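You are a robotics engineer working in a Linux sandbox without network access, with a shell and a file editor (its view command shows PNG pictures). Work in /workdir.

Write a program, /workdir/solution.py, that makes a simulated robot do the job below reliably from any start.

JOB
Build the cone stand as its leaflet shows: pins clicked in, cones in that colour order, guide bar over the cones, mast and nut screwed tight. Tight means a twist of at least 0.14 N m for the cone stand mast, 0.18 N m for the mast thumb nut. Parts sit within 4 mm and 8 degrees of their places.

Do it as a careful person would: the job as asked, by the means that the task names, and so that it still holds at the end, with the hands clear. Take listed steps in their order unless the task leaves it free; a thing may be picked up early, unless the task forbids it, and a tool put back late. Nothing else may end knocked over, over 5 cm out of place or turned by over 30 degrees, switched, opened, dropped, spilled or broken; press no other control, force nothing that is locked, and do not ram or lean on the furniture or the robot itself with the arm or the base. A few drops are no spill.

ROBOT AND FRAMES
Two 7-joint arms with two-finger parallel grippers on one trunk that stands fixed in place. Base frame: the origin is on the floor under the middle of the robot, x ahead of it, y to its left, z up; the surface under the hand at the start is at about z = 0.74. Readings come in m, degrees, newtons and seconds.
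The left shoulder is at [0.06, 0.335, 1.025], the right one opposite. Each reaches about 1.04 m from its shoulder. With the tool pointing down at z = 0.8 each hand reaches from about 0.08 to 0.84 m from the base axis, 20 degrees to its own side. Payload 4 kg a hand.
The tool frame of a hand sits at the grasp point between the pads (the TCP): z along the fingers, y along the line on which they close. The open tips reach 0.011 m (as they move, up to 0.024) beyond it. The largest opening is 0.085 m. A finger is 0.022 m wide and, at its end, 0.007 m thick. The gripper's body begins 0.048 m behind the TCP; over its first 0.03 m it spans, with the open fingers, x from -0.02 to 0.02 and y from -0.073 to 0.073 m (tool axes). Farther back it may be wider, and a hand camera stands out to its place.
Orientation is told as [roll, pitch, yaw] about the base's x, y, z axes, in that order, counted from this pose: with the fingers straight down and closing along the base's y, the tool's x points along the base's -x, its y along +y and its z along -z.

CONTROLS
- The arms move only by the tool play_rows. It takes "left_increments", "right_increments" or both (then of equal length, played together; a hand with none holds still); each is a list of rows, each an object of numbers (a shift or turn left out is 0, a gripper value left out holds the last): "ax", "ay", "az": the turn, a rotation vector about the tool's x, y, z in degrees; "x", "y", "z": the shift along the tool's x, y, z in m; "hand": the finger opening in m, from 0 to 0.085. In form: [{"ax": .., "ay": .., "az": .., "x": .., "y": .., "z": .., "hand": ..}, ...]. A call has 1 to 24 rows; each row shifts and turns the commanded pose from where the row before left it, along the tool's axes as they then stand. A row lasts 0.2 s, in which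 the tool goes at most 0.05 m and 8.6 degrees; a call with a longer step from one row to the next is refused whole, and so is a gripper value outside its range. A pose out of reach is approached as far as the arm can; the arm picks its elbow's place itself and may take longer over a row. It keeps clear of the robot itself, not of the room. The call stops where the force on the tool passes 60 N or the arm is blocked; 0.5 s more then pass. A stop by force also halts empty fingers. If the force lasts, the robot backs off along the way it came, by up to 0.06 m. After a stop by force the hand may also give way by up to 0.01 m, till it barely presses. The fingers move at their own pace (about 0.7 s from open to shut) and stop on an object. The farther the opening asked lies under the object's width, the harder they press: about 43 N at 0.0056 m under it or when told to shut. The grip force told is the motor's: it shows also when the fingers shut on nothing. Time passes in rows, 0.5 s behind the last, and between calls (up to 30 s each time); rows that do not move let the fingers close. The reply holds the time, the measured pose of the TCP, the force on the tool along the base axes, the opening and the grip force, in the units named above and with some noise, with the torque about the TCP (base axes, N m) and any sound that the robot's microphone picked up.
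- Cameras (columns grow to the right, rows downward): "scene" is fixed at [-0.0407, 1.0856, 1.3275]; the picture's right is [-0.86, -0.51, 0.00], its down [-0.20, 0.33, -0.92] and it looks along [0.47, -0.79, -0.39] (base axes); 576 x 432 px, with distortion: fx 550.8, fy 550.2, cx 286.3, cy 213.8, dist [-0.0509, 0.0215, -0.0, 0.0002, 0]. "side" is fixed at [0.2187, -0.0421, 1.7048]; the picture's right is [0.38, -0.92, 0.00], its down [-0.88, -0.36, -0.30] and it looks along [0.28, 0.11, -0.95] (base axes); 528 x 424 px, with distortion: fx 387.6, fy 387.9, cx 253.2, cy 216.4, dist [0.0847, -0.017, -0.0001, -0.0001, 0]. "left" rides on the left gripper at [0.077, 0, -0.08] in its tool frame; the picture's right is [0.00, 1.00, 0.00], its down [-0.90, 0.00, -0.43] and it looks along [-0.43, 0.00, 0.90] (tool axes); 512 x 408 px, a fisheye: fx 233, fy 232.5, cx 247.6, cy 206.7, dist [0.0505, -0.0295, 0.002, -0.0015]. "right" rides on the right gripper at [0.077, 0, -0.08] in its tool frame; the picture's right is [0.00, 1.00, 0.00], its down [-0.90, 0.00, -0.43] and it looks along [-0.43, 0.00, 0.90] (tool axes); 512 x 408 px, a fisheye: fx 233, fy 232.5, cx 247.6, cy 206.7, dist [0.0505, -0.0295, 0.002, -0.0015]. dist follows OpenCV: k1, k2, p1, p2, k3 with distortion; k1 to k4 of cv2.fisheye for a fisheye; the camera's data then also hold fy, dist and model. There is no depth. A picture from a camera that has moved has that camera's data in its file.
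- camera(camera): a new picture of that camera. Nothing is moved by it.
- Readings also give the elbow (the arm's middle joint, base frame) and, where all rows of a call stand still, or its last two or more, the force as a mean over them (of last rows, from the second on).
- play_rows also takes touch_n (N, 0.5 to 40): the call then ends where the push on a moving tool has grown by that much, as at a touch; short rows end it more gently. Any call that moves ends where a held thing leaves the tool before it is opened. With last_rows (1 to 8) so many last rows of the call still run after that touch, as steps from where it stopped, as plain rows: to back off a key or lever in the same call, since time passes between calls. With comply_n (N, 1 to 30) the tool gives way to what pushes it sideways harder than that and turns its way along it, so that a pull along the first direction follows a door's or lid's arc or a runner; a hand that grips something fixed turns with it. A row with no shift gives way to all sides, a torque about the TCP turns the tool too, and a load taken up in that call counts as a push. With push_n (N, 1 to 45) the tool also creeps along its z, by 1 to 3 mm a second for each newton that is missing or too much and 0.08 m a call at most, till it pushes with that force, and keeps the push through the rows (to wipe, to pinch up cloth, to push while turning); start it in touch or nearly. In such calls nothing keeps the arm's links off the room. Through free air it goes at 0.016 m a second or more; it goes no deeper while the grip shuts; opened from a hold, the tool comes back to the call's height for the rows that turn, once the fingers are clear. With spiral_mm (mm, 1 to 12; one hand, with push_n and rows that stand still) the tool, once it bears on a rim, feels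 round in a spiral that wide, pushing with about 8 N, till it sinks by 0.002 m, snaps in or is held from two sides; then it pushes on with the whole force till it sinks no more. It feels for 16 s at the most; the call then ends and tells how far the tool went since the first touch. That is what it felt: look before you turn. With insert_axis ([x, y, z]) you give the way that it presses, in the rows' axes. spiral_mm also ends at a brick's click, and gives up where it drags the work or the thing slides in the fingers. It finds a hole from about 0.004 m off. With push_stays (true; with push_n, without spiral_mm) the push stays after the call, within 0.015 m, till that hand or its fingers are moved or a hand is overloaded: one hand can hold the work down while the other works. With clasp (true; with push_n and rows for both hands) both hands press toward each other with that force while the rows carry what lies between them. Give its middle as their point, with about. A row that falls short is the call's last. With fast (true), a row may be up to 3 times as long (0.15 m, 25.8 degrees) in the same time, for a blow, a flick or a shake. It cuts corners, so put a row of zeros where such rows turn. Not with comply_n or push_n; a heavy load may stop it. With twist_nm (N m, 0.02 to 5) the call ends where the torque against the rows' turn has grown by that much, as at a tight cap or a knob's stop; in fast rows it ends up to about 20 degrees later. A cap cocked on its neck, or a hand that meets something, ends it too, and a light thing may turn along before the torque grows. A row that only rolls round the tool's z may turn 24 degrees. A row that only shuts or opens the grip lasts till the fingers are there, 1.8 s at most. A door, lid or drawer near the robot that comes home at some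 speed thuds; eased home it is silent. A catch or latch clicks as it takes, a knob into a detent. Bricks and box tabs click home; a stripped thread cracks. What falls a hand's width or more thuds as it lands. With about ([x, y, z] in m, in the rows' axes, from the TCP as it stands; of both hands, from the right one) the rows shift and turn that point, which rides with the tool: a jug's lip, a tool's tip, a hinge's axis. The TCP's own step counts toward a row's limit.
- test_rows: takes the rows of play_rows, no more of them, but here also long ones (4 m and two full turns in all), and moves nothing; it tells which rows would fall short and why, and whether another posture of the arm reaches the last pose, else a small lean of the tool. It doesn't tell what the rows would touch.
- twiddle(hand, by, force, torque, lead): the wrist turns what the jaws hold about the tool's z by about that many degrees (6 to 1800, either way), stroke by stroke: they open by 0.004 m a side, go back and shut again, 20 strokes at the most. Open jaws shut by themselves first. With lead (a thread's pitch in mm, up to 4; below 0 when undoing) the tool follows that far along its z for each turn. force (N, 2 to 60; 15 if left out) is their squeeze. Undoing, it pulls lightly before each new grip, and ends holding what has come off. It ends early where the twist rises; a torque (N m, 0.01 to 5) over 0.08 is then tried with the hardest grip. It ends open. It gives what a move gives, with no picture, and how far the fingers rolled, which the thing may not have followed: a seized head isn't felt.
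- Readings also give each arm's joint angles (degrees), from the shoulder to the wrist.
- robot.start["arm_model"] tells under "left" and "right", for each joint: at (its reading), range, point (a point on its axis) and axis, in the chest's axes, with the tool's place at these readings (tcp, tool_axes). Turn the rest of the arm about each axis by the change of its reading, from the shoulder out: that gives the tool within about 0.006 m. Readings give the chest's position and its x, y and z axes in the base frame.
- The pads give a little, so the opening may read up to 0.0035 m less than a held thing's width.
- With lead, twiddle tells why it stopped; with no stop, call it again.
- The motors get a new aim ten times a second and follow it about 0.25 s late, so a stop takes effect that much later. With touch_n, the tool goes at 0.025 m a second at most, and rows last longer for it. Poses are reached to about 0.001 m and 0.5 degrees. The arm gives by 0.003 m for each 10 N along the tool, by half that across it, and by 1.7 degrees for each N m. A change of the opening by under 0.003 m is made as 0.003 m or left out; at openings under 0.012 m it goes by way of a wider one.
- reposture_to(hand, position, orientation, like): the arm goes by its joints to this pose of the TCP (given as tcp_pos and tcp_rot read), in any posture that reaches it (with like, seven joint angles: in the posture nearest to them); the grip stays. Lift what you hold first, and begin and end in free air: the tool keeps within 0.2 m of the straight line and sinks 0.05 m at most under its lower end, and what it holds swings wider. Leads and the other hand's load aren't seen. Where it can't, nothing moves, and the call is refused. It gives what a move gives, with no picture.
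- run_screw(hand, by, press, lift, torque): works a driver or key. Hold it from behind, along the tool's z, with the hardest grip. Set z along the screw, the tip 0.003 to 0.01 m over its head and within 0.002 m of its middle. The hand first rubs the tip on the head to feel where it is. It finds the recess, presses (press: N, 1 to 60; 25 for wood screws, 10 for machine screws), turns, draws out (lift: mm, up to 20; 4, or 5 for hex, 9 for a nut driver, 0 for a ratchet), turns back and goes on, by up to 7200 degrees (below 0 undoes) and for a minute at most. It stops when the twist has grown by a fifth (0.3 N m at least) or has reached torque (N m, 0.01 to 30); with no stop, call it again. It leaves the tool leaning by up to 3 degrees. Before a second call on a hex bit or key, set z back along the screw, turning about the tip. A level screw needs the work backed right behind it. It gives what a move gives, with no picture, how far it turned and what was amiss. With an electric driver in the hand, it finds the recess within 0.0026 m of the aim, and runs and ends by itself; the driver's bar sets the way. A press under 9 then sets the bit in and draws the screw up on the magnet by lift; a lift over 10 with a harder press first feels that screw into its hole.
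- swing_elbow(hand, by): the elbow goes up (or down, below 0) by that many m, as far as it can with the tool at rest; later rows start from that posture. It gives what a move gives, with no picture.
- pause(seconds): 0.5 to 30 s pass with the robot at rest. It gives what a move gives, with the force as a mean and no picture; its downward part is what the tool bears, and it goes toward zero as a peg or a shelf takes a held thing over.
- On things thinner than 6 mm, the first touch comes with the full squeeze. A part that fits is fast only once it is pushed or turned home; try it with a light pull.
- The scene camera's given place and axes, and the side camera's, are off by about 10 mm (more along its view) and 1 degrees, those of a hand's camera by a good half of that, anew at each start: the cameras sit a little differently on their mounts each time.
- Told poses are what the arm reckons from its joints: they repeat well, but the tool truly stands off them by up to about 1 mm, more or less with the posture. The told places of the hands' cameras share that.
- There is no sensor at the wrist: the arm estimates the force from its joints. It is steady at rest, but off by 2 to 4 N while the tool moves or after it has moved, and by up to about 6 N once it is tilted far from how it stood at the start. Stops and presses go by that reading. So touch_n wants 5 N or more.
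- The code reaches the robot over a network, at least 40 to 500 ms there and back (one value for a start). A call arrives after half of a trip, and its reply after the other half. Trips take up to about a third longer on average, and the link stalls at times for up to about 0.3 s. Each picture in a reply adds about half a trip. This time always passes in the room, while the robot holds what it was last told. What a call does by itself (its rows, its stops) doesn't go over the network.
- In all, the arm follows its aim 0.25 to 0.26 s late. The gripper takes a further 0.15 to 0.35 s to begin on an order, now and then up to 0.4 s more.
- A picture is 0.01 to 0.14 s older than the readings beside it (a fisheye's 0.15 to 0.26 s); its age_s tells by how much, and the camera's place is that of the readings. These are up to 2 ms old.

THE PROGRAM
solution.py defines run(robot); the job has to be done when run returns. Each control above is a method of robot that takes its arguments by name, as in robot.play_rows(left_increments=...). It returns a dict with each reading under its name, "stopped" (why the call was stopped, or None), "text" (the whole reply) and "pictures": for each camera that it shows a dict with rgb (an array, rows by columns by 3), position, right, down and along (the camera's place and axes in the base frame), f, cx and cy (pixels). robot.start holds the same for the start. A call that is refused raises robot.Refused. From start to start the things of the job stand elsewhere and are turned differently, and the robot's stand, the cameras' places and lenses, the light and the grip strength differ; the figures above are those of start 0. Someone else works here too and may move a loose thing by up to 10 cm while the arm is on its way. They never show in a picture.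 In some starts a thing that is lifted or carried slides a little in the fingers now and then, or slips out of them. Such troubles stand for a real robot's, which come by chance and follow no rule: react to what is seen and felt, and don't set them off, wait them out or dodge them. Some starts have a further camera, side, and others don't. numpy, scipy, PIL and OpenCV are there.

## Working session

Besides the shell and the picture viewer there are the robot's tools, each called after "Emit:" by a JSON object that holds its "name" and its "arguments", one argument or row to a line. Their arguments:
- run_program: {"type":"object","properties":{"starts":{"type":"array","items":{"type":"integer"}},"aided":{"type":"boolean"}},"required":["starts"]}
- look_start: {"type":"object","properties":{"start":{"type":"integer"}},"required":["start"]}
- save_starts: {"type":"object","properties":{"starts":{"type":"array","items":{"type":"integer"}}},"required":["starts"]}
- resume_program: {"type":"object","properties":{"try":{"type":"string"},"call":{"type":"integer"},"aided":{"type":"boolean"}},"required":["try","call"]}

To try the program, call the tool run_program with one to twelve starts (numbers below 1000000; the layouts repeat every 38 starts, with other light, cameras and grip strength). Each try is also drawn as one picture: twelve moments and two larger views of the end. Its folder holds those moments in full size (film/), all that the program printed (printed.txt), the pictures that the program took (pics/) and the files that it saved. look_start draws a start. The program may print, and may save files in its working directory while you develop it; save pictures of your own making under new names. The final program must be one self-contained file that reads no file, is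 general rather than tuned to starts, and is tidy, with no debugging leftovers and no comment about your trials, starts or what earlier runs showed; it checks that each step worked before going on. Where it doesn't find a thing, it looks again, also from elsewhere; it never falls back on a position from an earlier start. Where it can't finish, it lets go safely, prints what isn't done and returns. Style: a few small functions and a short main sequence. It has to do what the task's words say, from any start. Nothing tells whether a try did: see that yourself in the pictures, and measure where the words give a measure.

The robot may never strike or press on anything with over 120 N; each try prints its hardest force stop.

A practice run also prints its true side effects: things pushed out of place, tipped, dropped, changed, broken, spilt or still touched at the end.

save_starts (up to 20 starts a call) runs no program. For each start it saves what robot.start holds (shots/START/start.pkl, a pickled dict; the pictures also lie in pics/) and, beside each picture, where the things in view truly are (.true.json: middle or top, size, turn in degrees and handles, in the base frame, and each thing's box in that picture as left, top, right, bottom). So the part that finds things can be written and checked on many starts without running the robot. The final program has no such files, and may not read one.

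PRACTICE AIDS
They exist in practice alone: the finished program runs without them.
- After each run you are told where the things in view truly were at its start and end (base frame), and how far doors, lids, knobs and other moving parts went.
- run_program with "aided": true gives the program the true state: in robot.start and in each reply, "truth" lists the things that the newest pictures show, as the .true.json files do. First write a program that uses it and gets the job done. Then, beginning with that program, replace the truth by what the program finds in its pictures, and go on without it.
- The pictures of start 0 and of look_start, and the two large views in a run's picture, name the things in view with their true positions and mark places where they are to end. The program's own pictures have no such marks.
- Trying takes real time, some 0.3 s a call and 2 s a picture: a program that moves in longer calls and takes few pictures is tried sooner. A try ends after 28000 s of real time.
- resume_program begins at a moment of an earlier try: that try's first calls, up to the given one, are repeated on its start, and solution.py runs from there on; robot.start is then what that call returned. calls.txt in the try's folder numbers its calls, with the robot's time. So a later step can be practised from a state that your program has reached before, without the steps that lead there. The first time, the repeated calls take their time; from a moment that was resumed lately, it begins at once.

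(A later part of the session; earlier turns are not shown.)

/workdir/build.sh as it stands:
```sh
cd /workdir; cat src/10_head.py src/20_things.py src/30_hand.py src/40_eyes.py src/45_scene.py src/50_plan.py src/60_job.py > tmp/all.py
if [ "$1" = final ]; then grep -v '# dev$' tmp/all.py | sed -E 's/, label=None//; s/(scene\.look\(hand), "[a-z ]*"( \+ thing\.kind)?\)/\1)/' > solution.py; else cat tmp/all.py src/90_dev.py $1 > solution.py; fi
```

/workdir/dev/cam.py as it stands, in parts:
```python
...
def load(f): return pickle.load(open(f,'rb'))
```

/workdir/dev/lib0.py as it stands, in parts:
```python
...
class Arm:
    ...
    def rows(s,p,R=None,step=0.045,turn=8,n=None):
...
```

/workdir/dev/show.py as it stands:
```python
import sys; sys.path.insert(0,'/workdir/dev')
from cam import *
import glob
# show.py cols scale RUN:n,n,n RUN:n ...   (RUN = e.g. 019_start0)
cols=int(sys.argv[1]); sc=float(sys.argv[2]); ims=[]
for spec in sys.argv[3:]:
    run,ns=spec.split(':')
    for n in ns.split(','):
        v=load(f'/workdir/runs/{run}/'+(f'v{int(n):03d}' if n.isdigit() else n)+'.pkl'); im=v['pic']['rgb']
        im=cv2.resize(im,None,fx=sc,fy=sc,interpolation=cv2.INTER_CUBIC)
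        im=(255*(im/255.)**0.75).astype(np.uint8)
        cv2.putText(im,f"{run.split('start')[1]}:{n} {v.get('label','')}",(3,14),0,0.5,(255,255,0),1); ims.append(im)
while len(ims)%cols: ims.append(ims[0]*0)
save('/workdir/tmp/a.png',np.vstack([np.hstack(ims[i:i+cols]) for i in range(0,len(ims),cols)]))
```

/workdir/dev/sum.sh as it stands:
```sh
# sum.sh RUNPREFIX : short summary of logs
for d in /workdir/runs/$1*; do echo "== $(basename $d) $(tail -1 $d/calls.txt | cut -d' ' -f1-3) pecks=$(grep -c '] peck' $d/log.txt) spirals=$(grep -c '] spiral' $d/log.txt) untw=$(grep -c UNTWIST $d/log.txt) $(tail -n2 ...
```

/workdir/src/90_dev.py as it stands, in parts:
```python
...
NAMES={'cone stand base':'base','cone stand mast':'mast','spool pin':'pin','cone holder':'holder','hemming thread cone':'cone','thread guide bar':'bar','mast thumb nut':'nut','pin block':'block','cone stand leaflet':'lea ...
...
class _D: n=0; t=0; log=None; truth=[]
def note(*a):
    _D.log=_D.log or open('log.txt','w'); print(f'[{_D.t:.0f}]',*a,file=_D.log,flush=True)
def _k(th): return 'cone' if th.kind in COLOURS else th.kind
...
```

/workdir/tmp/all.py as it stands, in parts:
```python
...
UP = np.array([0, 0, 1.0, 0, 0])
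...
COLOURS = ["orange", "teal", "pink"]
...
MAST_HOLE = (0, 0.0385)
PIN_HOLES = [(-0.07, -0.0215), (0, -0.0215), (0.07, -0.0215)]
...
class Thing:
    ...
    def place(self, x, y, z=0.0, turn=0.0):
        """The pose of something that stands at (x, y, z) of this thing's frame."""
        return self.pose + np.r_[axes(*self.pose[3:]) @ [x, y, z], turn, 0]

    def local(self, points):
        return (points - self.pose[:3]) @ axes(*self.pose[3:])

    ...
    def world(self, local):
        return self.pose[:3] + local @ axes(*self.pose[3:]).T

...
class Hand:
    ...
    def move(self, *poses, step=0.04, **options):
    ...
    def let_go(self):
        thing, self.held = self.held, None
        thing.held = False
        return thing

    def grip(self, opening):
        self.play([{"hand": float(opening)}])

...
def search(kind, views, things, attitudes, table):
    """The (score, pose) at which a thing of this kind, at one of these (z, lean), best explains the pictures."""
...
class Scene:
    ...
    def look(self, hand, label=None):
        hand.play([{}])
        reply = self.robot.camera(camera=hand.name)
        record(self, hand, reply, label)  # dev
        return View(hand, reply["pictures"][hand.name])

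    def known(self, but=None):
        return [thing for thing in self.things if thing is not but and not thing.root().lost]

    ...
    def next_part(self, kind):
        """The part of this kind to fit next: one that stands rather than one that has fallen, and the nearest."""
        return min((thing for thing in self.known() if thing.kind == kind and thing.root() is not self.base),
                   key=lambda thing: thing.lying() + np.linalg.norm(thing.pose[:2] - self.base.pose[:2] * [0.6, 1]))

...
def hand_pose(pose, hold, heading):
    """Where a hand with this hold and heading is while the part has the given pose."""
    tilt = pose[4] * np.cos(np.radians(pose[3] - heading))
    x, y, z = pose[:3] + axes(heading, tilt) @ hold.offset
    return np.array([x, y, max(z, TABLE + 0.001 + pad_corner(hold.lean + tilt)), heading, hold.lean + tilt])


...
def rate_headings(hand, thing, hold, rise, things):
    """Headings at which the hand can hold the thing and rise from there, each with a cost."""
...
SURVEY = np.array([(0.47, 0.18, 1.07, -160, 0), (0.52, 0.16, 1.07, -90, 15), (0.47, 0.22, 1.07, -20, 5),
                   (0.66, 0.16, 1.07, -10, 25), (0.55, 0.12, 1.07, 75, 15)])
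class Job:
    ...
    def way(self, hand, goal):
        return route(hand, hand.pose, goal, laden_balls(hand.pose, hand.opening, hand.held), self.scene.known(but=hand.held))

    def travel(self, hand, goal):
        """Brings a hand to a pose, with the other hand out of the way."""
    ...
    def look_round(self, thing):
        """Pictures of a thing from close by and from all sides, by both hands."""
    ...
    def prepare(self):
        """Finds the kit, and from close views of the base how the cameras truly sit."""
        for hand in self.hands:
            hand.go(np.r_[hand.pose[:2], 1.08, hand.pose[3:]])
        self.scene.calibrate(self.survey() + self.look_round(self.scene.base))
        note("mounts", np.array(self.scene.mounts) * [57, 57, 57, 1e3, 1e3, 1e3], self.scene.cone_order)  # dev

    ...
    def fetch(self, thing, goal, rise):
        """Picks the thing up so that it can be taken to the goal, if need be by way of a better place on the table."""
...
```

Emit:
{"name": "run_program", "arguments": {
  "starts": [38,66,71,77,78,79],
  "aided": true
}}

```text
start 38: the program ran to its end; ended at 881 s after 646 calls; force stops 0; side effects: none; picture: runs/034_start38/film.png
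truly, at the start (base frame, m): cone stand base middle [0.64, 0.242, 0.748], turned 173.0 degrees; cone holder middle [0.504, -0.136, 0.762], turned -121.0 degrees; hemming thread cone middle [0.722, -0.131, 0.789], turned -26.0 degrees; cone holder middle [0.518, -0.015, 0.762], turned -178.0 degrees; hemming thread cone middle [0.606, -0.113, 0.789], turned -156.0 degrees; cone holder middle [0.465, 0.105, 0.762], turned 31.0 degrees; hemming thread cone middle [0.392, -0.048, 0.789], turned -34.0 degrees; thread guide bar middle [0.381, 0.317, 0.746], turned -7.0 degrees; cone stand mast middle [0.729, 0.084, 0.869], turned -86.0 degrees; spool pin middle [0.585, 0.075, 0.796], turned -86.0 degrees; spool pin middle [0.63, 0.078, 0.796], turned -86.0 degrees; spool pin middle [0.675, 0.081, 0.796], turned -86.0 degrees; mast thumb nut middle [0.638, 0.003, 0.747], turned 75.0 degrees; pin block middle [0.66, 0.08, 0.753], turned -86.0 degrees; cone stand leaflet middle [0.878, 0.138, 0.873], turned -89.0 degrees; quilt block frame middle [0.595, 0.535, 0.749], turned -90.0 degrees
truly, at the end (base frame, m): cone stand base middle [0.64, 0.242, 0.748], turned 173.0 degrees; cone holder middle [0.572, 0.272, 0.778], turned -122.0 degrees; hemming thread cone middle [0.712, 0.254, 0.81], turned -46.0 degrees; cone holder middle [0.642, 0.264, 0.778], turned -128.0 degrees; hemming thread cone middle [0.643, 0.264, 0.81], turned -156.0 degrees; cone holder middle [0.712, 0.256, 0.778], turned 31.0 degrees; hemming thread cone middle [0.572, 0.272, 0.81], turned -35.0 degrees; thread guide bar middle [0.638, 0.233, 0.952], turned 174.0 degrees; cone stand mast middle [0.635, 0.205, 0.859], turned -87.0 degrees; spool pin middle [0.712, 0.256, 0.786], turned -79.0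 degrees; spool pin middle [0.642, 0.264, 0.786], turned -145.0 degrees; spool pin middle [0.573, 0.272, 0.786], turned -87.0 degrees; mast thumb nut middle [0.635, 0.205, 0.966], turned 54.0 degrees; quilt block frame middle [0.595, 0.535, 0.749], turned -90.0 degrees; square patch middle [0.495, 0.685, 0.753], turned -90.0 degrees; strip patch middle [0.525, 0.75, 0.753], turned -90.0 degrees

start 66: the program ran to its end; ended at 637 s after 374 calls; force stops 0; side effects: none; picture: runs/034_start66/film.png
truly, at the start (base frame, m): cone stand base middle [0.731, 0.104, 0.748], turned 88.0 degrees; cone holder middle [0.52, -0.18, 0.762], turned 84.0 degrees; hemming thread cone middle [0.681, -0.206, 0.789], turned 36.0 degrees; cone holder middle [0.766, -0.217, 0.762], turned -93.0 degrees; hemming thread cone middle [0.523, -0.317, 0.789], turned 61.0 degrees; cone holder middle [0.738, -0.313, 0.762], turned -87.0 degrees; hemming thread cone middle [0.834, -0.315, 0.789], turned -132.0 degrees; thread guide bar middle [0.502, 0.088, 0.746], turned 49.0 degrees; cone stand mast middle [0.77, -0.048, 0.869], turned -86.0 degrees; spool pin middle [0.625, -0.057, 0.796], turned -86.0 degrees; spool pin middle [0.67, -0.054, 0.796], turned -86.0 degrees; spool pin middle [0.715, -0.051, 0.796], turned -86.0 degrees; mast thumb nut middle [0.595, -0.158, 0.747], turned -119.0 degrees; pin block middle [0.7, -0.052, 0.753], turned -86.0 degrees; quilt block frame middle [0.645, 0.335, 0.749], turned -90.0 degrees
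truly, at the end (base frame, m): cone stand base middle [0.731, 0.104, 0.748], turned 88.0 degrees; cone holder middle [0.52, -0.18, 0.762], turned 84.0 degrees; hemming thread cone middle [0.681, -0.206, 0.789], turned 36.0 degrees; cone holder middle [0.766, -0.217, 0.762], turned -93.0 degrees; hemming thread cone middle [0.523, -0.317, 0.789], turned 61.0 degrees; cone holder middle [0.738, -0.313, 0.762], turned -87.0 degrees; hemming thread cone middle [0.834, -0.315, 0.789], turned -132.0 degrees; thread guide bar middle [0.502, 0.088, 0.746], turned 49.0 degrees; cone stand mast middle [0.802, 0.173, 0.76], turned 124.0 degrees; spool pin middle [0.625, -0.057, 0.796], turned -87.0 degrees; spool pin middle [0.67, -0.054, 0.796], turned -87.0 degrees; spool pin middle [0.715, -0.051, 0.796], turned -87.0 degrees; mast thumb nut middle [0.595, -0.158, 0.747], turned -119.0 degrees; pin block middle [0.7, -0.052, 0.753], turned -87.0 degrees; square patch middle [0.545, 0.485, 0.753], turned -90.0 degrees; strip patch middle [0.575, 0.55, 0.753], turned -90.0 degrees
not done: the fingers missed the mast

start 71: the program ran to its end; ended at 858 s after 655 calls; force stops 0; side effects: cones seat0 is still touched; picture: runs/034_start71/film.png
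truly, at the start (base frame, m): cone stand base middle [0.543, -0.044, 0.748], turned 92.0 degrees; cone holder middle [0.811, 0.317, 0.762], turned 122.0 degrees; hemming thread cone middle [0.499, 0.293, 0.789], turned 104.0 degrees; cone holder middle [0.748, 0.22, 0.762], turned -83.0 degrees; hemming thread cone middle [0.536, 0.21, 0.789], turned 22.0 degrees; cone holder middle [0.666, 0.218, 0.762], turned -50.0 degrees; hemming thread cone middle [0.754, 0.104, 0.789], turned 18.0 degrees; thread guide bar middle [0.728, -0.054, 0.746], turned -117.0 degrees; cone stand mast middle [0.468, 0.119, 0.869], turned 83.0 degrees; spool pin middle [0.612, 0.101, 0.796], turned 83.0 degrees; spool pin middle [0.567, 0.106, 0.796], turned 83.0 degrees; spool pin middle [0.522, 0.112, 0.796], turned 83.0 degrees; mast thumb nut middle [0.715, -0.204, 0.747], turned 80.0 degrees; pin block middle [0.537, 0.11, 0.753], turned 83.0 degrees; cone stand leaflet middle [0.326, 0.065, 0.873], turned 90.0 degrees; quilt block frame middle [0.605, -0.335, 0.749], turned 90.0 degrees
truly, at the end (base frame, m): cone stand base middle [0.543, -0.045, 0.748], turned 92.0 degrees; cone holder middle [0.564, 0.03, 0.838], turned 34.0 degrees; hemming thread cone middle [0.499, 0.293, 0.789], turned 104.0 degrees; cone holder middle [0.565, -0.044, 0.778], turned -133.0 degrees; hemming thread cone middle [0.536, 0.21, 0.789], turned 22.0 degrees; cone holder middle [0.568, -0.114, 0.778], turned -51.0 degrees; hemming thread cone middle [0.754, 0.104, 0.789], turned 18.0 degrees; thread guide bar middle [0.728, -0.054, 0.746], turned -117.0 degrees; cone stand mast middle [0.505, -0.046, 0.859], turned 95.0 degrees; spool pin middle [0.563, 0.027, 0.786], turned 82.0 degrees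; spool pin middle [0.565, -0.044, 0.786], turned -167.0 degrees; spool pin middle [0.568, -0.113, 0.786], turned 82.0 degrees; mast thumb nut middle [0.715, -0.204, 0.747], turned 80.0 degrees; pin block middle [0.537, 0.11, 0.753], turned 83.0 degrees; cone stand leaflet middle [0.326, 0.065, 0.873], turned 90.0 degrees; quilt block leaflet middle [0.326, -0.455, 0.873], turned 90.0 degrees
not done: the holder doesn't go down on its post

start 77: the program ran to its end; ended at 1761 s after 968 calls; force stops 0; side effects: none; picture: runs/034_start77/film.png
truly, at the start (base frame, m): cone stand base middle [0.65, 0.171, 0.748], turned -102.0 degrees; cone holder middle [0.327, 0.092, 0.762], turned -176.0 degrees; hemming thread cone middle [0.724, -0.173, 0.789], turned 86.0 degrees; cone holder middle [0.313, -0.049, 0.762], turned 20.0 degrees; hemming thread cone middle [0.641, -0.082, 0.789], turned -117.0 degrees; cone holder middle [0.72, -0.25, 0.762], turned 173.0 degrees; hemming thread cone middle [0.435, -0.204, 0.789], turned -19.0 degrees; thread guide bar middle [0.471, 0.176, 0.746], turned -116.0 degrees; cone stand mast middle [0.676, 0.005, 0.869], turned -86.0 degrees; spool pin middle [0.532, -0.006, 0.796], turned -86.0 degrees; spool pin middle [0.576, -0.003, 0.796], turned -86.0 degrees; spool pin middle [0.621, 0.001, 0.796], turned -86.0 degrees; mast thumb nut middle [0.515, -0.161, 0.747], turned 100.0 degrees; quilt block frame middle [0.595, 0.435, 0.749], turned -90.0 degrees; pin block middle [0.606, 0.0, 0.753], turned -86.0 degrees; square patch middle [0.495, 0.585, 0.753], turned -90.0 degrees
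truly, at the end (base frame, m): cone stand base middle [0.651, 0.171, 0.748], turned -102.0 degrees; cone holder middle [0.643, 0.244, 0.778], turned -176.0 degrees; hemming thread cone middle [0.644, 0.245, 0.81], turned 76.0 degrees; cone holder middle [0.629, 0.176, 0.778], turned 51.0 degrees; hemming thread cone middle [0.63, 0.175, 0.81], turned -119.0 degrees; cone holder middle [0.615, 0.107, 0.778], turned 172.0 degrees; hemming thread cone middle [0.615, 0.108, 0.81], turned -19.0 degrees; thread guide bar middle [0.659, 0.17, 0.95], turned -104.0 degrees; cone stand mast middle [0.687, 0.164, 0.859], turned -63.0 degrees; spool pin middle [0.643, 0.244, 0.786], turned -85.0 degrees; spool pin middle [0.629, 0.176, 0.786], turned -55.0 degrees; spool pin middle [0.615, 0.107, 0.786], turned -86.0 degrees; mast thumb nut middle [0.552, -0.093, 0.747], turned -153.0 degrees; pin block middle [0.606, 0.0, 0.753], turned -86.0 degrees; cone stand leaflet middle [0.874, 0.035, 0.873], turned -90.0 degrees
not done: the nut has been moved

start 78: the program ran to its end; ended at 989 s after 667 calls; force stops 0; side effects: none; picture: runs/034_start78/film.png
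truly, at the start (base frame, m): cone stand base middle [0.714, 0.298, 0.748], turned -82.0 degrees; cone holder middle [0.556, -0.011, 0.762], turned -109.0 degrees; hemming thread cone middle [0.83, -0.128, 0.789], turned 23.0 degrees; cone holder middle [0.537, 0.227, 0.762], turned -84.0 degrees; hemming thread cone middle [0.641, 0.027, 0.789], turned -106.0 degrees; cone holder middle [0.745, -0.091, 0.762], turned -22.0 degrees; hemming thread cone middle [0.425, 0.04, 0.789], turned 105.0 degrees; thread guide bar middle [0.417, 0.295, 0.746], turned 114.0 degrees; cone stand mast middle [0.732, 0.116, 0.869], turned -101.0 degrees; spool pin middle [0.59, 0.144, 0.796], turned -101.0 degrees; spool pin middle [0.634, 0.135, 0.796], turned -101.0 degrees; spool pin middle [0.678, 0.126, 0.796], turned -101.0 degrees; mast thumb nut middle [0.714, 0.044, 0.747], turned 33.0 degrees; quilt block frame middle [0.645, 0.535, 0.749], turned -90.0 degrees; pin block middle [0.664, 0.129, 0.753], turned -101.0 degrees; square patch middle [0.545, 0.685, 0.753], turned -90.0 degrees
truly, at the end (base frame, m): cone stand base middle [0.714, 0.298, 0.748], turned -82.0 degrees; cone holder middle [0.692, 0.295, 0.778], turned -110.0 degrees; hemming thread cone middle [0.682, 0.362, 0.81], turned 20.0 degrees; cone holder middle [0.683, 0.364, 0.778], turned -85.0 degrees; hemming thread cone middle [0.692, 0.295, 0.81], turned -108.0 degrees; cone holder middle [0.701, 0.225, 0.778], turned 28.0 degrees; hemming thread cone middle [0.703, 0.225, 0.81], turned 104.0 degrees; thread guide bar middle [0.723, 0.299, 0.952], turned -83.0 degrees; cone stand mast middle [0.751, 0.303, 0.859], turned -72.0 degrees; spool pin middle [0.683, 0.364, 0.787], turned -82.0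 degrees; spool pin middle [0.692, 0.295, 0.786], turned -40.0 degrees; spool pin middle [0.701, 0.225, 0.786], turned -99.0 degrees; mast thumb nut middle [0.751, 0.303, 0.966], turned 1.0 degrees; square patch middle [0.545, 0.685, 0.753], turned -90.0 degrees; quilt block frame middle [0.645, 0.535, 0.749], turned -90.0 degrees; strip patch middle [0.575, 0.75, 0.753], turned -90.0 degrees

start 79: the program ran to its end; ended at 2324 s after 1152 calls; force stops 0; side effects: none; picture: runs/034_start79/film.png
truly, at the start (base frame, m): cone stand base middle [0.6, 0.137, 0.748], turned -49.0 degrees; cone holder middle [0.358, -0.013, 0.762], turned -45.0 degrees; hemming thread cone middle [0.659, -0.22, 0.789], turned -61.0 degrees; cone holder middle [0.42, -0.181, 0.762], turned -40.0 degrees; hemming thread cone middle [0.668, -0.13, 0.789], turned 118.0 degrees; cone holder middle [0.507, -0.297, 0.762], turned -7.0 degrees; hemming thread cone middle [0.558, -0.19, 0.789], turned -144.0 degrees; thread guide bar middle [0.368, 0.136, 0.746], turned 34.0 degrees; cone stand mast middle [0.712, -0.048, 0.869], turned -89.0 degrees; spool pin middle [0.567, -0.05, 0.796], turned -89.0 degrees; spool pin middle [0.612, -0.049, 0.796], turned -89.0 degrees; spool pin middle [0.657, -0.049, 0.796], turned -89.0 degrees; mast thumb nut middle [0.536, -0.119, 0.747], turned -159.0 degrees; quilt block frame middle [0.595, 0.385, 0.749], turned -90.0 degrees; pin block middle [0.642, -0.049, 0.753], turned -89.0 degrees; square patch middle [0.495, 0.535, 0.753], turned -90.0 degrees
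truly, at the end (base frame, m): cone stand base middle [0.6, 0.137, 0.748], turned -49.0 degrees; cone holder middle [0.629, 0.07, 0.778], turned -67.0 degrees; hemming thread cone middle [0.537, 0.175, 0.81], turned -60.0 degrees; cone holder middle [0.537, 0.175, 0.778], turned -40.0 degrees; hemming thread cone middle [0.582, 0.124, 0.81], turned 118.0 degrees; cone holder middle [0.583, 0.123, 0.778], turned 2.0 degrees; hemming thread cone middle [0.628, 0.069, 0.81], turned -144.0 degrees; thread guide bar middle [0.606, 0.143, 0.95], turned -50.0 degrees; cone stand mast middle [0.628, 0.162, 0.859], turned -98.0 degrees; spool pin middle [0.537, 0.175, 0.786], turned -39.0 degrees; spool pin middle [0.583, 0.123, 0.786], turned -90.0 degrees; spool pin middle [0.629, 0.07, 0.787], turned -89.0 degrees; mast thumb nut middle [0.457, -0.083, 0.747], turned -95.0 degrees; quilt block frame middle [0.595, 0.385, 0.749], turned -90.0 degrees; strip patch middle [0.645, 0.535, 0.753], turned -90.0 degrees; quilt block leaflet middle [0.874, 0.505, 0.873], turned -90.0 degrees
not done: the fingers met something at the nut
```

```bash
cd /workdir && sh dev/sum.sh 034
```

```text
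== 034_start38 646 881.0 s pecks=17 spirals=1 untw=1 
== 034_start66 374 637.1 s pecks=0 spirals=0 untw=3 not done: the fingers missed the mast
[127] SETBACK the mast slipped out of the fingers
[228]    fallen mast [(0.52), (0.04)] [ 0.731 -0.284  0.751 79.846 99.067] [  0.707  -0.507   0.751 262.349  97.46 ]
[245] opening 0.0
[245] SETBACK the fingers missed the mast
[355]    fallen mast [(0.53), (0.02)] [  0.73   -0.284   0.753  81.388 102.087] [  0.696  -0.504   0.748 259.916 104.381]
[374] opening 0.0
[374] SETBACK the fingers missed the mast
[486]    fallen mast [(0.51), (0.04)] [  0.729  -0.285   0.753  82.769 104.095] [  0.703  -0.503   0.753 263.001 103.951]
[505] opening 0.0
[505] SETBACK the fingers missed the mast
[615]    fallen mast [(0.49), (0.04)] [  0.729  -0.284   0.754  82.461 105.239] [  0.705  -0.501   0.753 267.126 106.733]
[632] opening 0.0
== 034_start71 655 858.0 s pecks=60 spirals=1 untw=5 not done: the holder doesn't go down on its post
[484] SETBACK the holder doesn't go down on its post
[595] SETBACK the holder doesn't go down on its post
[744] SETBACK the holder doesn't go down on its post
[797] SETBACK the holder doesn't go down on its post
[852] SETBACK the holder doesn't go down on its post
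== 034_start77 968 1760.4 s pecks=8 spirals=1 untw=10 not done: the nut has been moved
[299] SETBACK the teal has been moved
[415]    fallen nut [(0.72), (0.71)] [  0.508  -0.161   0.745 175.465  52.513] [  0.522  -0.162   0.745 356.315  53.246]
[877] relay nut 1.1 2.4 [  0.54   -0.1     0.74  168.406   0.   ] left 55 -4.53
[926] SETBACK the nut has been moved
[1029]    fallen nut [(0.68), (0.70)] [  0.544  -0.092   0.756 167.413 124.477] [  0.558  -0.095   0.757 347.077 129.828]
[1029] relay nut inf 17.9 [  0.46   -0.08    0.752 315.     90.   ] right 115 167.07
[1087] relay nut 1.7 2.1 [  0.54   -0.1     0.74  168.233   0.   ] right 55 135.0
[1161] SETBACK the nut has been moved
[1306]    fallen nut [(0.64), (0.51)] [  0.519  -0.087   0.746 197.16   60.391] [  0.534  -0.081   0.748 382.272  68.761]
[1306] relay nut 2.0 2.9 [  0.56   -0.16    0.74  168.281   0.   ] left 55 17.15
[1376] SETBACK the nut has been moved
[1485]    fallen nut [(0.73), (0.76)] [ 0.581 -0.153  0.745 -3.013 56.746] [  0.566  -0.153   0.744 180.63   50.227]
== 034_start78 667 988.7 s pecks=10 spirals=0 untw=1 
== 034_start79 1152 2323.8 s pecks=7 spirals=1 untw=17 not done: the fingers met something at the nut
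[485] SETBACK the holder has been moved
[622]    fallen holder [(0.35), (0.34)] [  0.434   0.052   0.763  54.421 129.365] [  0.418   0.029   0.76  232.586 123.52 ]
[716] relay holder inf 16.3 [  0.4    -0.06    0.766  45.    110.5  ] left 90 -125.57
[752] opening 0.0
[752] SETBACK the fingers missed the holder
[911]    fallen holder [(0.35), (0.34)] [  0.438   0.043   0.764 286.986 123.38 ] [  0.427   0.07    0.758 476.431 122.267]
[911] relay holder inf 16.5 [  0.38   -0.08    0.766 225.    110.5  ] right 90 106.98
[945] opening 0.0
[945] SETBACK the fingers missed the holder
[1076]    fallen holder [(0.35), (0.34)] [  0.442   0.029   0.763 286.897 124.379] [  0.432   0.056   0.759 477.397 123.214]
[1076] relay holder inf 17.3 [  0.44   -0.1     0.766 270.    110.5  ] right -90 -73.10
[1124] opening 0.0
```

```bash
cd /workdir && sed -E 's/ \[\[.*//' runs/034_start71/log.txt | awk -F'[][]' '$2>400 && $2<600' | grep -v stroke | cut -c1-200 | head -70; echo; sed -E 's/ \[\[.*//' runs/034_start77/log.txt | awk -F'[][]' '$2>290 && $2<420' | cut -c1-200; echo;  sed -E 's/ \[\[.*//' runs/034_start79/log.txt | awk -F'[][]' '$2>480 && $2<625' | cut -c1-200; echo; sed -E 's/ \[\[.*//' runs/034_start66/log.txt | awk -F'[][]' '$2>100 && $2<230' | cut -c1-200
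```

```text
[405] v50 gripped holder: off [ 1.  -0.2  0.5] tilt 0 w 0.0252
[408] v51 lifted holder: off [ 0.9 -0.5 -0.2] tilt 0 w 0.0252
[412] v52 confirm base holder: off [ 0.3 -0.2 -0.3] tilt 0 w 0.0252
[412]    see base True 67 0.95 [-0.02   0.079 -0.     0.17  -0.   ] [0.5, 1.3, 0.6]
[412]    joints [  0.568  -0.112   0.875 -89.9    14.9  ] [20.9, 55.5, -35.8, 57.7, 19.7, 63.3, 41.8]
[412] peck 0 0.2 [ 0.5 -0.1  1. ]
[418] v53 seated holder: off [ 1.  -0.6  0.3] tilt 0 w 0.0252
[421] v54 fitted holder base(0.543,-0.045,0.74 y92 t0) holder(0.568,-0.114,0.756 y-51 t0) pin(0.568,-0.114,0.746 y82 t0)
[421] plan holder 3.1 left 0.039 25 -60.0 [20.5, 58.8, -34.7, 61.0, 20.2, 57.1, 42.7]
[426] v55 confirm holder
[426]    see holder True 46 1.0 [ 0.039  0.578 -0.    -0.06   0.   ] [0.1, 0.4]
[428] v56 confirm holder
[428]    see holder True 45 0.99 [-0.045  0.081  0.    -0.469 -0.   ] [0.1, 0.5]
[434] v57 gripped holder: off [ 0.9 -0.1  0.5] tilt 0 w 0.026
[437] v58 lifted holder: off [ 0.8  0.1 -0.2] tilt 0 w 0.026
[441] v59 confirm base holder: off [1.2 0.2 0.6] tilt 0 w 0.026
[441]    see base True 87 0.9 [ 0.163  0.228 -0.    -0.161 -0.   ] [0.7, 1.5, 0.5]
[441]    joints [   0.564   -0.042    0.878 -109.915   25.   ] [3.5, 57.7, -48.5, 65.1, 16.8, 63.1, 70.6]
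[441] peck 0 -0.3 [1.1 1.3 0.8]
[448] v60 seated holder: off [ 1.  -0.1  0.8] tilt 0 w 0.026
[451] v61 fitted holder base(0.543,-0.045,0.74 y92 t0) holder(0.565,-0.044,0.756 y-133 t0) pin(0.565,-0.044,0.746 y-167 t0)
[451] plan holder 2.6 left 0.037 15 -10.0 [3.7, 61.4, -46.6, 67.5, 17.9, 57.5, 71.7]
[451] UNTWIST left [-62.9, 41.9, -60.3, 57.6, 14.2, 110.6, 120.1]
[451]    -> [-28.0, 14.6, 0.7, 79.1, 0.0, 86.1, 28.7] [0.43 0.53 1.09 0.   0.1 ]
[469] v62 confirm holder
[469]    see holder True 50 0.94 [-0.022  0.456 -0.     0.044 -0.   ] [0.0, 0.5]
[471] v63 confirm holder
[471]    see holder True 71 0.81 [-0.194  0.039  0.    -0.355  0.   ] [-0.2, 0.5]
[476] v64 gripped holder: off [ 0.3 -0.4  0.5] tilt 0 w 0.026
[480] v65 lifted holder: off [-0.  -0.7 -0.1] tilt 0 w 0.0256
[484] v66 confirm base holder: off [-0.1  0.3 -0.3] tilt 0 w 0.0256
[484]    see base True 89 0.96 [-0.114  0.006 -0.    -0.074  0.   ] [0.6, 1.5, 0.4]
[484]    joints [  0.562   0.029   0.879 -40.126  15.3  ] [22.6, 36.0, -10.7, 89.0, 5.5, 40.4, 6.1]
[484] peck 0 69.9 [-0.4  1.7  0.4]
[484] peck 1 70.0 [1.2 0.7 0.5]
[484] peck 2 70.1 [0.4 0.7 0.5]
[484] peck 3 70.1 [0.5 0.6 0.1]
[484] peck 4 69.9 [0.7 0.4 0.5]
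[484] peck 5 69.8 [0.9 0.1 1.1]
[484] peck 6 69.9 [1.3 0.9 0.8]
[484] peck 7 69.7 [-0.1  0.5  1.6]
[484] peck 8 69.9 [-0.4 -0.1 -0.4]
[484] peck 9 69.7 [-0.4  0.1  1.6]
[484] peck 10 68.6 [0.4 0.9 0.3]
[484] peck 11 68.3 [ 0.7 -0.9 -0.7]
[484] peck 12 67.5 [ 1.3  0.8 -0.6]
[484] peck 13 62.5 [ 0.6 -0.1  1. ]
[484] peck 14 67.1 [-0.6  0.  -0.8]
[484] peck 15 70.4 [0.6 1.1 0.2]
[484] peck 16 62.2 [0.6 0.5 0.8]
[484] peck 17 62.0 [ 0.4  1.2 -0.2]
[484] peck 18 70.6 [0.9 0.6 0.8]
[484] peck 19 62.0 [0.4 0.4 1.7]
[484] peck 20 69.8 [0.3 0.  1.1]
[484] peck 21 70.4 [ 0.   0.3 -0.1]
[484] peck 22 61.7 [0.  0.  0.2]
[484] deeper 8 61.7 [1.3 0.5 0.8]
[484] deeper 12 61.4 [1.3 0.6 1.2]
[484] SETBACK the holder doesn't go down on its post
[587] stock [('base', [-0.1, 0.3, 0.5]), ('block', [0.2, 0.9, -0.1]), ('leaflet', [0.7, 0.1, 0.3]), ('orange', [0.9, 3.2]), ('teal', [0.4, 3.1]), ('pink', [1.6, 1.3]), ('holder', [0.0, 1.4]), ('holder
[595] v72 confirm base holder: off [ 1.4 -0.2  1.8] tilt 13 w 0.0248
[595]    see base True 95 0.91 [ 0.477  1.391 -0.    -0.108  0.   ] [0.4, 1.7, 0.4]
[595]    joints [   0.563    0.026    0.879 -109.6     15.3  ] [10.0, 47.0, -25.5, 71.0, 3.6, 62.7, 80.4]
[595] peck 0 69.8 [-0.3  1.1  1.4]
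[595] peck 1 69.7 [2.  1.2 1.1]
[595] peck 2 70.0 [1.3 0.1 0.5]
[595] peck 3 69.8 [0.2 0.6 0.6]
[595] peck 4 69.9 [1.4 0.4 0. ]
[595] peck 5 69.9 [0.1 1.3 0.7]
[595] peck 6 69.7 [0.1 0.5 0.5]

[294] v26 stroke base(0.651,0.171,0.74 y-102 t0) mast(0.687,0.164,0.746 y-63 t0)
[294] plan pin 0.2 left 0.043 0 0.0 [19.9, 53.5, 21.3, 29.3, -17.3, 98.5, 10.6]
[299] v27 confirm pin
[299]    see block True 79 0.92 [-0.302  0.561  0.     0.015 -0.   ] [-0.2, -1.3, 0.3]
[299]    see teal False 85 0.01 [ 0.339  0.251 -0.    -0.001 -0.   ] [93.3, 21.2]
[299]    see nut False 50 0.07 [ 0.389 -2.682  0.     0.011 -0.   ] [0.8, -3.3]
[299] SETBACK the teal has been moved
[343] UNTWIST right [-72.0, 33.8, -65.9, 70.6, 15.9, 96.3, 101.0]
[343]    -> [-28.6, 14.7, -0.3, 78.9, 0.3, 86.3, 28.4] [ 0.43 -0.53  1.09  0.   -0.1 ]
[365]    candidate teal 0.35 0.78 [ 0.549 -0.104  0.74   5.38   0.   ]
[365]    candidate nut 0.64 0.58 [  0.507  -0.16    0.748 174.679  73.472]
[415]    fallen nut [np.float64(0.7209063380833333), np.float64(0.7166186069449867)] [  0.508  -0.161   0.745 175.465  52.513] [  0.522  -0.162   0.745 356.315  53.246]
[415] stock [('base', [-0.6, -0.6, 0.3]), ('block', [0.7, -1.3, 0.2]), ('leaflet', None), ('orange', [1.2, -1.1]), ('teal', [0.2, -0.1]), ('pink', [0.1, -1.8]), ('holder', [0.3, -1.2]), ('holder', [0.
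[415] plan pin 0.7 left 0.045 15 20.0 [-35.7, 15.2, -10.4, 78.3, 3.0, 86.7, 25.6]
[415] UNTWIST right [-72.5, 32.7, -78.9, 77.1, 31.8, 94.9, 139.6]
[415]    -> [-30.2, 15.0, -2.1, 78.6, 0.5, 86.6, 28.3] [ 0.43  -0.53   1.09   0.099 -0.2  ]

[481] v48 confirm holder
[481]    see holder True 75 0.9 [ 0.085  0.629  0.    -0.002  0.   ] [-0.7, -0.4]
[485] v49 confirm holder
[485]    see holder True 82 0.01 [ 0.46   0.321  0.     0.    -0.   ] [-69.3, -55.1]
[485] SETBACK the holder has been moved
[531] UNTWIST right [-72.9, 36.1, -70.8, 70.2, 19.2, 97.6, 98.3]
[531]    -> [-28.5, 14.9, 0.3, 78.7, -0.1, 86.6, 28.8] [ 0.43 -0.53  1.09  0.1  -0.1 ]
[552]    candidate holder 0.47 0.42 [  0.411   0.048   0.757 154.927 115.18 ]
[552]    candidate holder 0.45 0.45 [  0.435   0.052   0.764  52.963 121.9  ]
[552]    candidate holder 0.41 0.4 [  0.488  -0.287   0.757 166.264 112.397]
[552]    candidate holder 0.33 0.53 [  0.502  -0.287   0.765 138.934 136.433]
[601] UNTWIST right [-69.0, 27.2, -67.0, 77.2, 24.8, 91.2, 10.8]
[601]    -> [-27.9, 14.7, 0.9, 78.9, -0.3, 86.4, 28.9] [ 0.43 -0.53  1.09  0.1  -0.  ]
[622]    fallen holder [np.float64(0.35088171896701853), np.float64(0.34818464669501703)] [  0.434   0.052   0.763  54.421 129.365] [  0.418   0.029   0.76  232.586 123.52 ]
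[622] stock [('base', [-0.9, -0.4, -0.1]), ('block', [-0.6, -0.9, 0.0]), ('leaflet', None), ('orange', [-0.1, -0.6]), ('teal', [0.0, -0.6]), ('pink', [0.2, -1.0]), ('holder', [-0.2, -0.7]), ('holder',
[622] plan holder 2.0 left 0.037 15 -90.0 [-48.8, 17.0, -28.0, 78.1, 7.7, 86.9, 21.1]

[102] mounts
[102] plan mast 4.6 right 0.071 -40 170.0 [18.7, 67.8, -56.3, 40.0, 50.5, 87.6, 102.1]
[110] v18 confirm mast
[110]    see block True 38 0.89 [-0.452 -1.07  -0.     0.184 -0.   ] [0.4, -1.1, -0.0]
[112] v19 confirm mast
[112]    see block True 38 0.91 [-0.106 -0.381 -0.     0.152 -0.   ] [0.3, -1.5, 0.1]
[124] v20 gripped mast: off [-0.   0.6 -0. ] tilt 0 w 0.0095
[127] v21 lifted mast: off [0.3 0.9 0.2] tilt 0 w 0.0095
[127] SETBACK the mast slipped out of the fingers
[187]    candidate mast 0.33 0.53 [ 0.729 -0.284  0.75  84.03  97.785]
[228]    fallen mast [np.float64(0.5283910422327637), np.float64(0.04715765200447064)] [ 0.731 -0.284  0.751 79.846 99.067] [  0.707  -0.507   0.751 262.349  97.46 ]
[228] stock [('base', [0.0, 0.7, 0.2]), ('block', [1.1, -0.1, 0.6]), ('leaflet', None), ('orange', [0.6, 0.2]), ('teal', [0.2, -1.9]), ('pink', [1.7, -1.0]), ('holder', [-0.3, 0.1]), ('holder', [0.1, 
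[228] plan mast 7.3 right 0.071 55 -100.15379475277284 [-20.7, 65.2, -52.1, 44.5, 45.7, 84.7, 102.0]
```

```bash
cd /workdir && grep -E "fitted pin|click" runs/034_start71/log.txt | cut -c1-200; python dev/show.py 3 1 034_start71:66,72,59 034_start66:21,22,24; grep -A8 -B3 "^7[5-9] " runs/034_start66/calls.txt | head -30 | tr '\n' ';'
```

```text
[288] click True [ 0.663  0.059 -6.8  ] [-3.2 -4.5 16.6]
[304] v33 fitted pin base(0.543,-0.045,0.74 y92 t0) pin(0.569,-0.114,0.746 y82 t1)
[326] click True [ 0.073  0.328 -6.482] [-2.1 -3.6 20.7]
[343] v40 fitted pin base(0.543,-0.045,0.74 y92 t0) pin(0.565,-0.044,0.746 y-167 t0)
[374] click True [ 0.512 -0.753 -8.099] [-0.7 -1.6 20.9]
[394] v47 fitted pin base(0.543,-0.045,0.74 y92 t0) pin(0.563,0.025,0.746 y83 t3)
72 121.3 s play_rows;73 122.2 s play_rows;74 123.4 s play_rows;75 124.2 s play_rows;76 124.3 s camera;77 125.5 s play_rows;78 126.5 s play_rows;79 127.3 s play_rows;80 127.4 s camera;81 129.3 s play_rows;82 129.8 s play_rows;83 131.2 s play_rows;84 138.1 s play_rows;85 142.9 s play_rows;86 144.5 s play_rows;87 144.6 s camera;
```

View /workdir/tmp/a.png

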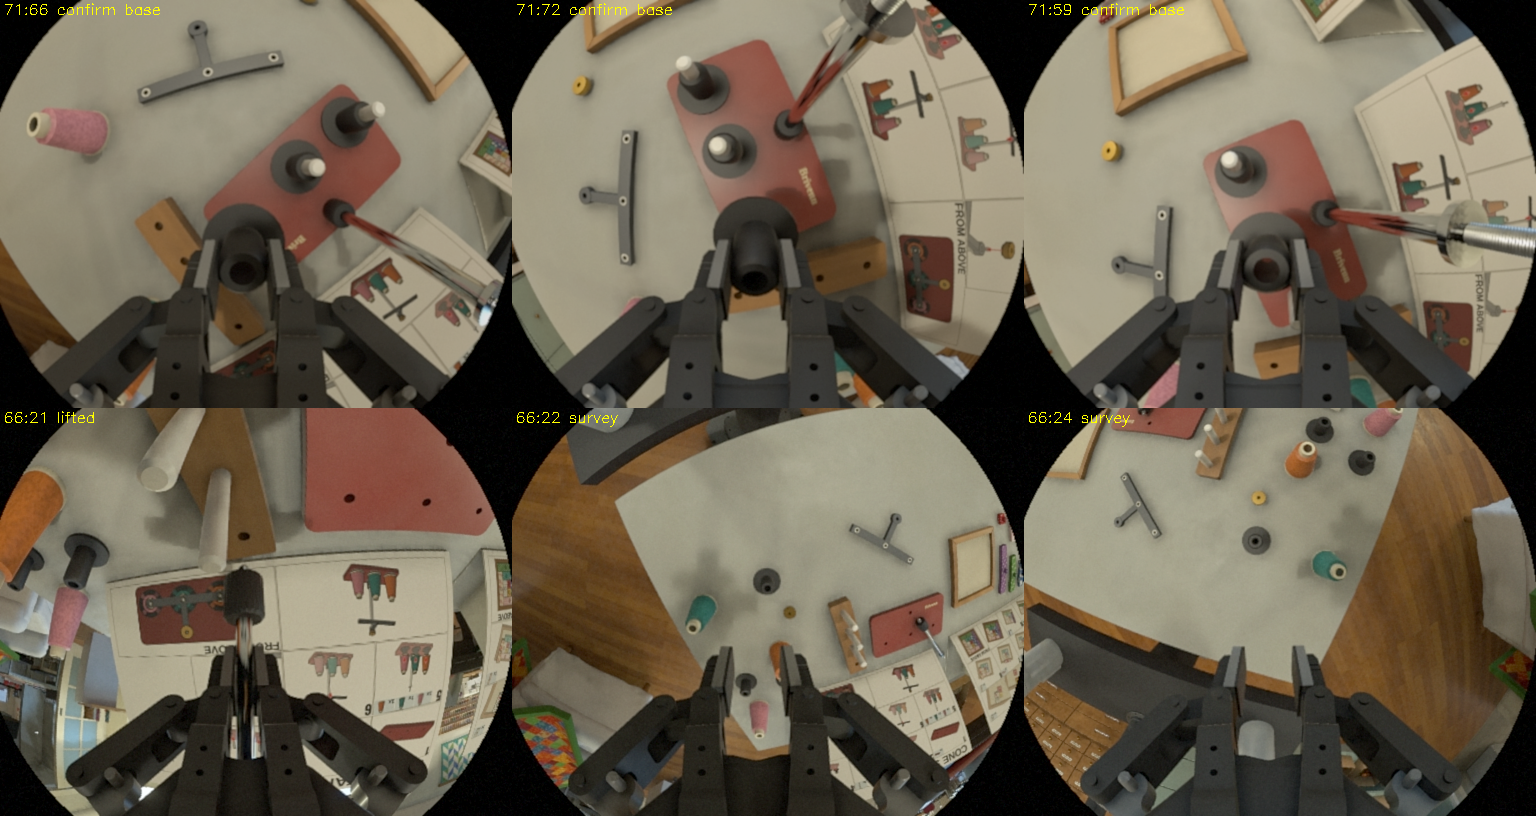

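```bash
cd /workdir && cat > dev/track.py <<'E'
import sys,glob,pickle,numpy as np
run,name=sys.argv[1:3]; last=None
for f in sorted(glob.glob(f'/workdir/runs/{run}/v*.pkl'))[int(sys.argv[3]):int(sys.argv[4])]:
    v=pickle.load(open(f,'rb')); s=sorted((t['centre'],t['foot_top_z'],t['tilt'],round(t['yaw'])) for t in v['truth'] if name in t['name'])
    if s and s!=last: print(f[-7:-4],v['label'],v['hand'],s); last=s
E
python dev/track.py 034_start66 'stand mast' 19 45; grep -h " off " runs/03[34]*/log.txt | grep -v gripped | python -c "
import sys,re
for l in sys.stdin:
    o=[float(x) for x in re.search(r'off \[(.*?)\]',l).group(1).split()]; t=int(re.search(r'tilt (\d+)',l).group(1))
    if max(map(abs,o))>2.2 or t>2: print(l.strip())
" | head -30
```

```text
019 confirm mast right [([0.77, -0.048, 0.869], [0.756, 0.982], 0, -86)]
020 gripped right [([0.77, -0.049, 0.869], [0.756, 0.982], 0, -86)]
021 lifted right [([0.77, -0.049, 0.909], [0.796, 1.022], 0, -87)]
022 survey right [([0.802, 0.173, 0.76], [0.729, 0.79], 97, 124)]
[325] v32 seated pin: off [ 1.2 -0.3  2.1] tilt 7 w 0.0117
[391] v46 seated pin: off [ 0.5 -0.3  1.6] tilt 3 w 0.012
[595] v72 confirm base holder: off [ 1.4 -0.2  1.8] tilt 13 w 0.0248
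[744] v78 confirm base holder: off [-2.7 -0.2  1.5] tilt 9 w 0.0248
[797] v84 confirm base holder: off [-3.2  0.4  1. ] tilt 8 w 0.0248
[852] v90 confirm base holder: off [-3.3  0.   1.9] tilt 8 w 0.0248
[485] v51 seated pin: off [0.1 0.6 0.6] tilt 4 w 0.0116
[913] v119 lifted nut: off [ 1.9  0.3 -2.5] tilt 0 w 0.0248
[1087] v142 lifted nut: off [ 2.8 -1.  -4.7] tilt 0 w 0.0251
[1137] v146 lifted nut: off [14.7 -0.3 -5.1] tilt 1 w 0.0251
[1536] v193 lifted nut: off [ 0.7  0.8 -3.4] tilt 0 w 0.0257
[365] v32 seated pin: off [1.1 0.4 1.1] tilt 3 w 0.0115
[359] v32 seated pin: off [ 0.6 -0.4  0.4] tilt 4 w 0.0116
[1511] v184 lifted bar: off [ 1.1  0.1 -1.6] tilt 4 w 0.0221
[1516] v185 confirm base bar: off [ 0.6 -0.5 -1.6] tilt 4 w 0.0221
[1522] v186 seated bar: off [ 0.4 -0.7 -1.2] tilt 4 w 0.0221
[1583] v191 lifted nut: off [ 2.1  0.3 -4. ] tilt 0 w 0.0248
[1774] v214 lifted nut: off [ 0.1  0.4 -7.2] tilt 1 w 0.0248
```

```bash
cd /workdir && python - <<'E'
import pickle
v=pickle.load(open('runs/034_start66/v022.pkl','rb')); print([t for t in v['truth'] if 'stand mast' in t['name']])
E
cat > dev/x_drops.py <<'E'

def drop_in_carry(job, hand, goal, rise, rnd):
    headings, costs = rate_headings(hand, Thing(hand.held.kind, goal), hand.hold, rise, job.scene.known(but=hand.held))
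    pose = hand_pose(goal, hand.hold, headings[np.argmin(costs + abs(headings - hand.pose[3]) / 200)]) + UP * rise
    poses = job.way(hand, pose); plain = hand.play
    def play(rows, **o):
        k = rnd.integers(0, len(rows)); rows[k]["hand"] = float(hand.hold.width + 0.02)
        t = hand.let_go(); t.lost = True; note("DROP", t.kind, k, len(rows))
        return plain(rows, **o)
    hand.play = play
    try: hand.move(*poses)
    finally: del hand.play

def run(robot):
    job = Job(robot); job.prepare(); base = job.scene.base
    rnd = np.random.default_rng(int(robot.start["left_tcp_pos"][0] * 1e4))
    todo = [("mast", MAST_HOLE, 0.011, 0.005), ("pin", PIN_HOLES[rnd.integers(3)], 0.0125, 0.0035), ("holder", PIN_HOLES[rnd.integers(3)], 0.016, 0.07),
            (COLOURS[rnd.integers(3)], PIN_HOLES[rnd.integers(3)], 0.021, 0.065), ("bar", MAST_HOLE, 0.206, 0.026), ("nut", MAST_HOLE, 0.224, 0.008)]
    before = {}
    for kind, hole, z, rim in todo:
        try:
            goal = base.place(*hole, z, -90)
            hand = job.fetch(job.scene.next_part(kind), goal, rim + 0.014)
            drop_in_carry(job, hand, goal, rim + 0.014, rnd)
            hand.move(hand.pose + UP * 0.03)
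        except Setback as s:
            note("SETBACK", kind, s)
            for hand in job.hands:
                if hand.held: hand.let_go().lost = True
                hand.grip(0.05); hand.move(hand.pose + UP * 0.1)
    truth = []
    for hand in sorted(job.hands, key=lambda hand: -np.linalg.norm(hand.pose[:3] - hand.rest[:3])):
        for pose in SURVEY:
            job.travel(hand, pose * [1, hand.side, 1, hand.side, 1]); job.scene.look(hand, "resurvey")
            truth += [t for t in _D.truth if not any(t["name"] == u["name"] and np.linalg.norm(np.subtract(t["centre"], u["centre"])) < 0.01 for u in truth)]
    for t in truth:
        k = NAMES[t["name"]]
        if k in ("base", "block", "leaflet") or any(_k(th) == k and np.linalg.norm(th.world(np.array([.0288 * (k == "bar"), 0, th.height / 2])) - t["centre"]) < 0.008 for th in job.scene.known()): continue
        note("FELL", k, t["centre"], t["tilt"], t["yaw"], "v", _D.n, "base", base.local(np.array(t["centre"])))
        if t["centre"][2] > 0.7:
            try: job.look_round(Thing("nut", (*t["centre"], 0, 0)))
            except Setback as s: note("SETBACK", s)
E
sh build.sh dev/x_drops.py && python -c "import solution"
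```

```text
[{'name': 'cone stand mast', 'centre': [0.802, 0.173, 0.76], 'size': [0.026, 0.025, 0.226], 'yaw': 124.0, 'tilt': 97, 'foot_top_z': [0.729, 0.79]}]
```

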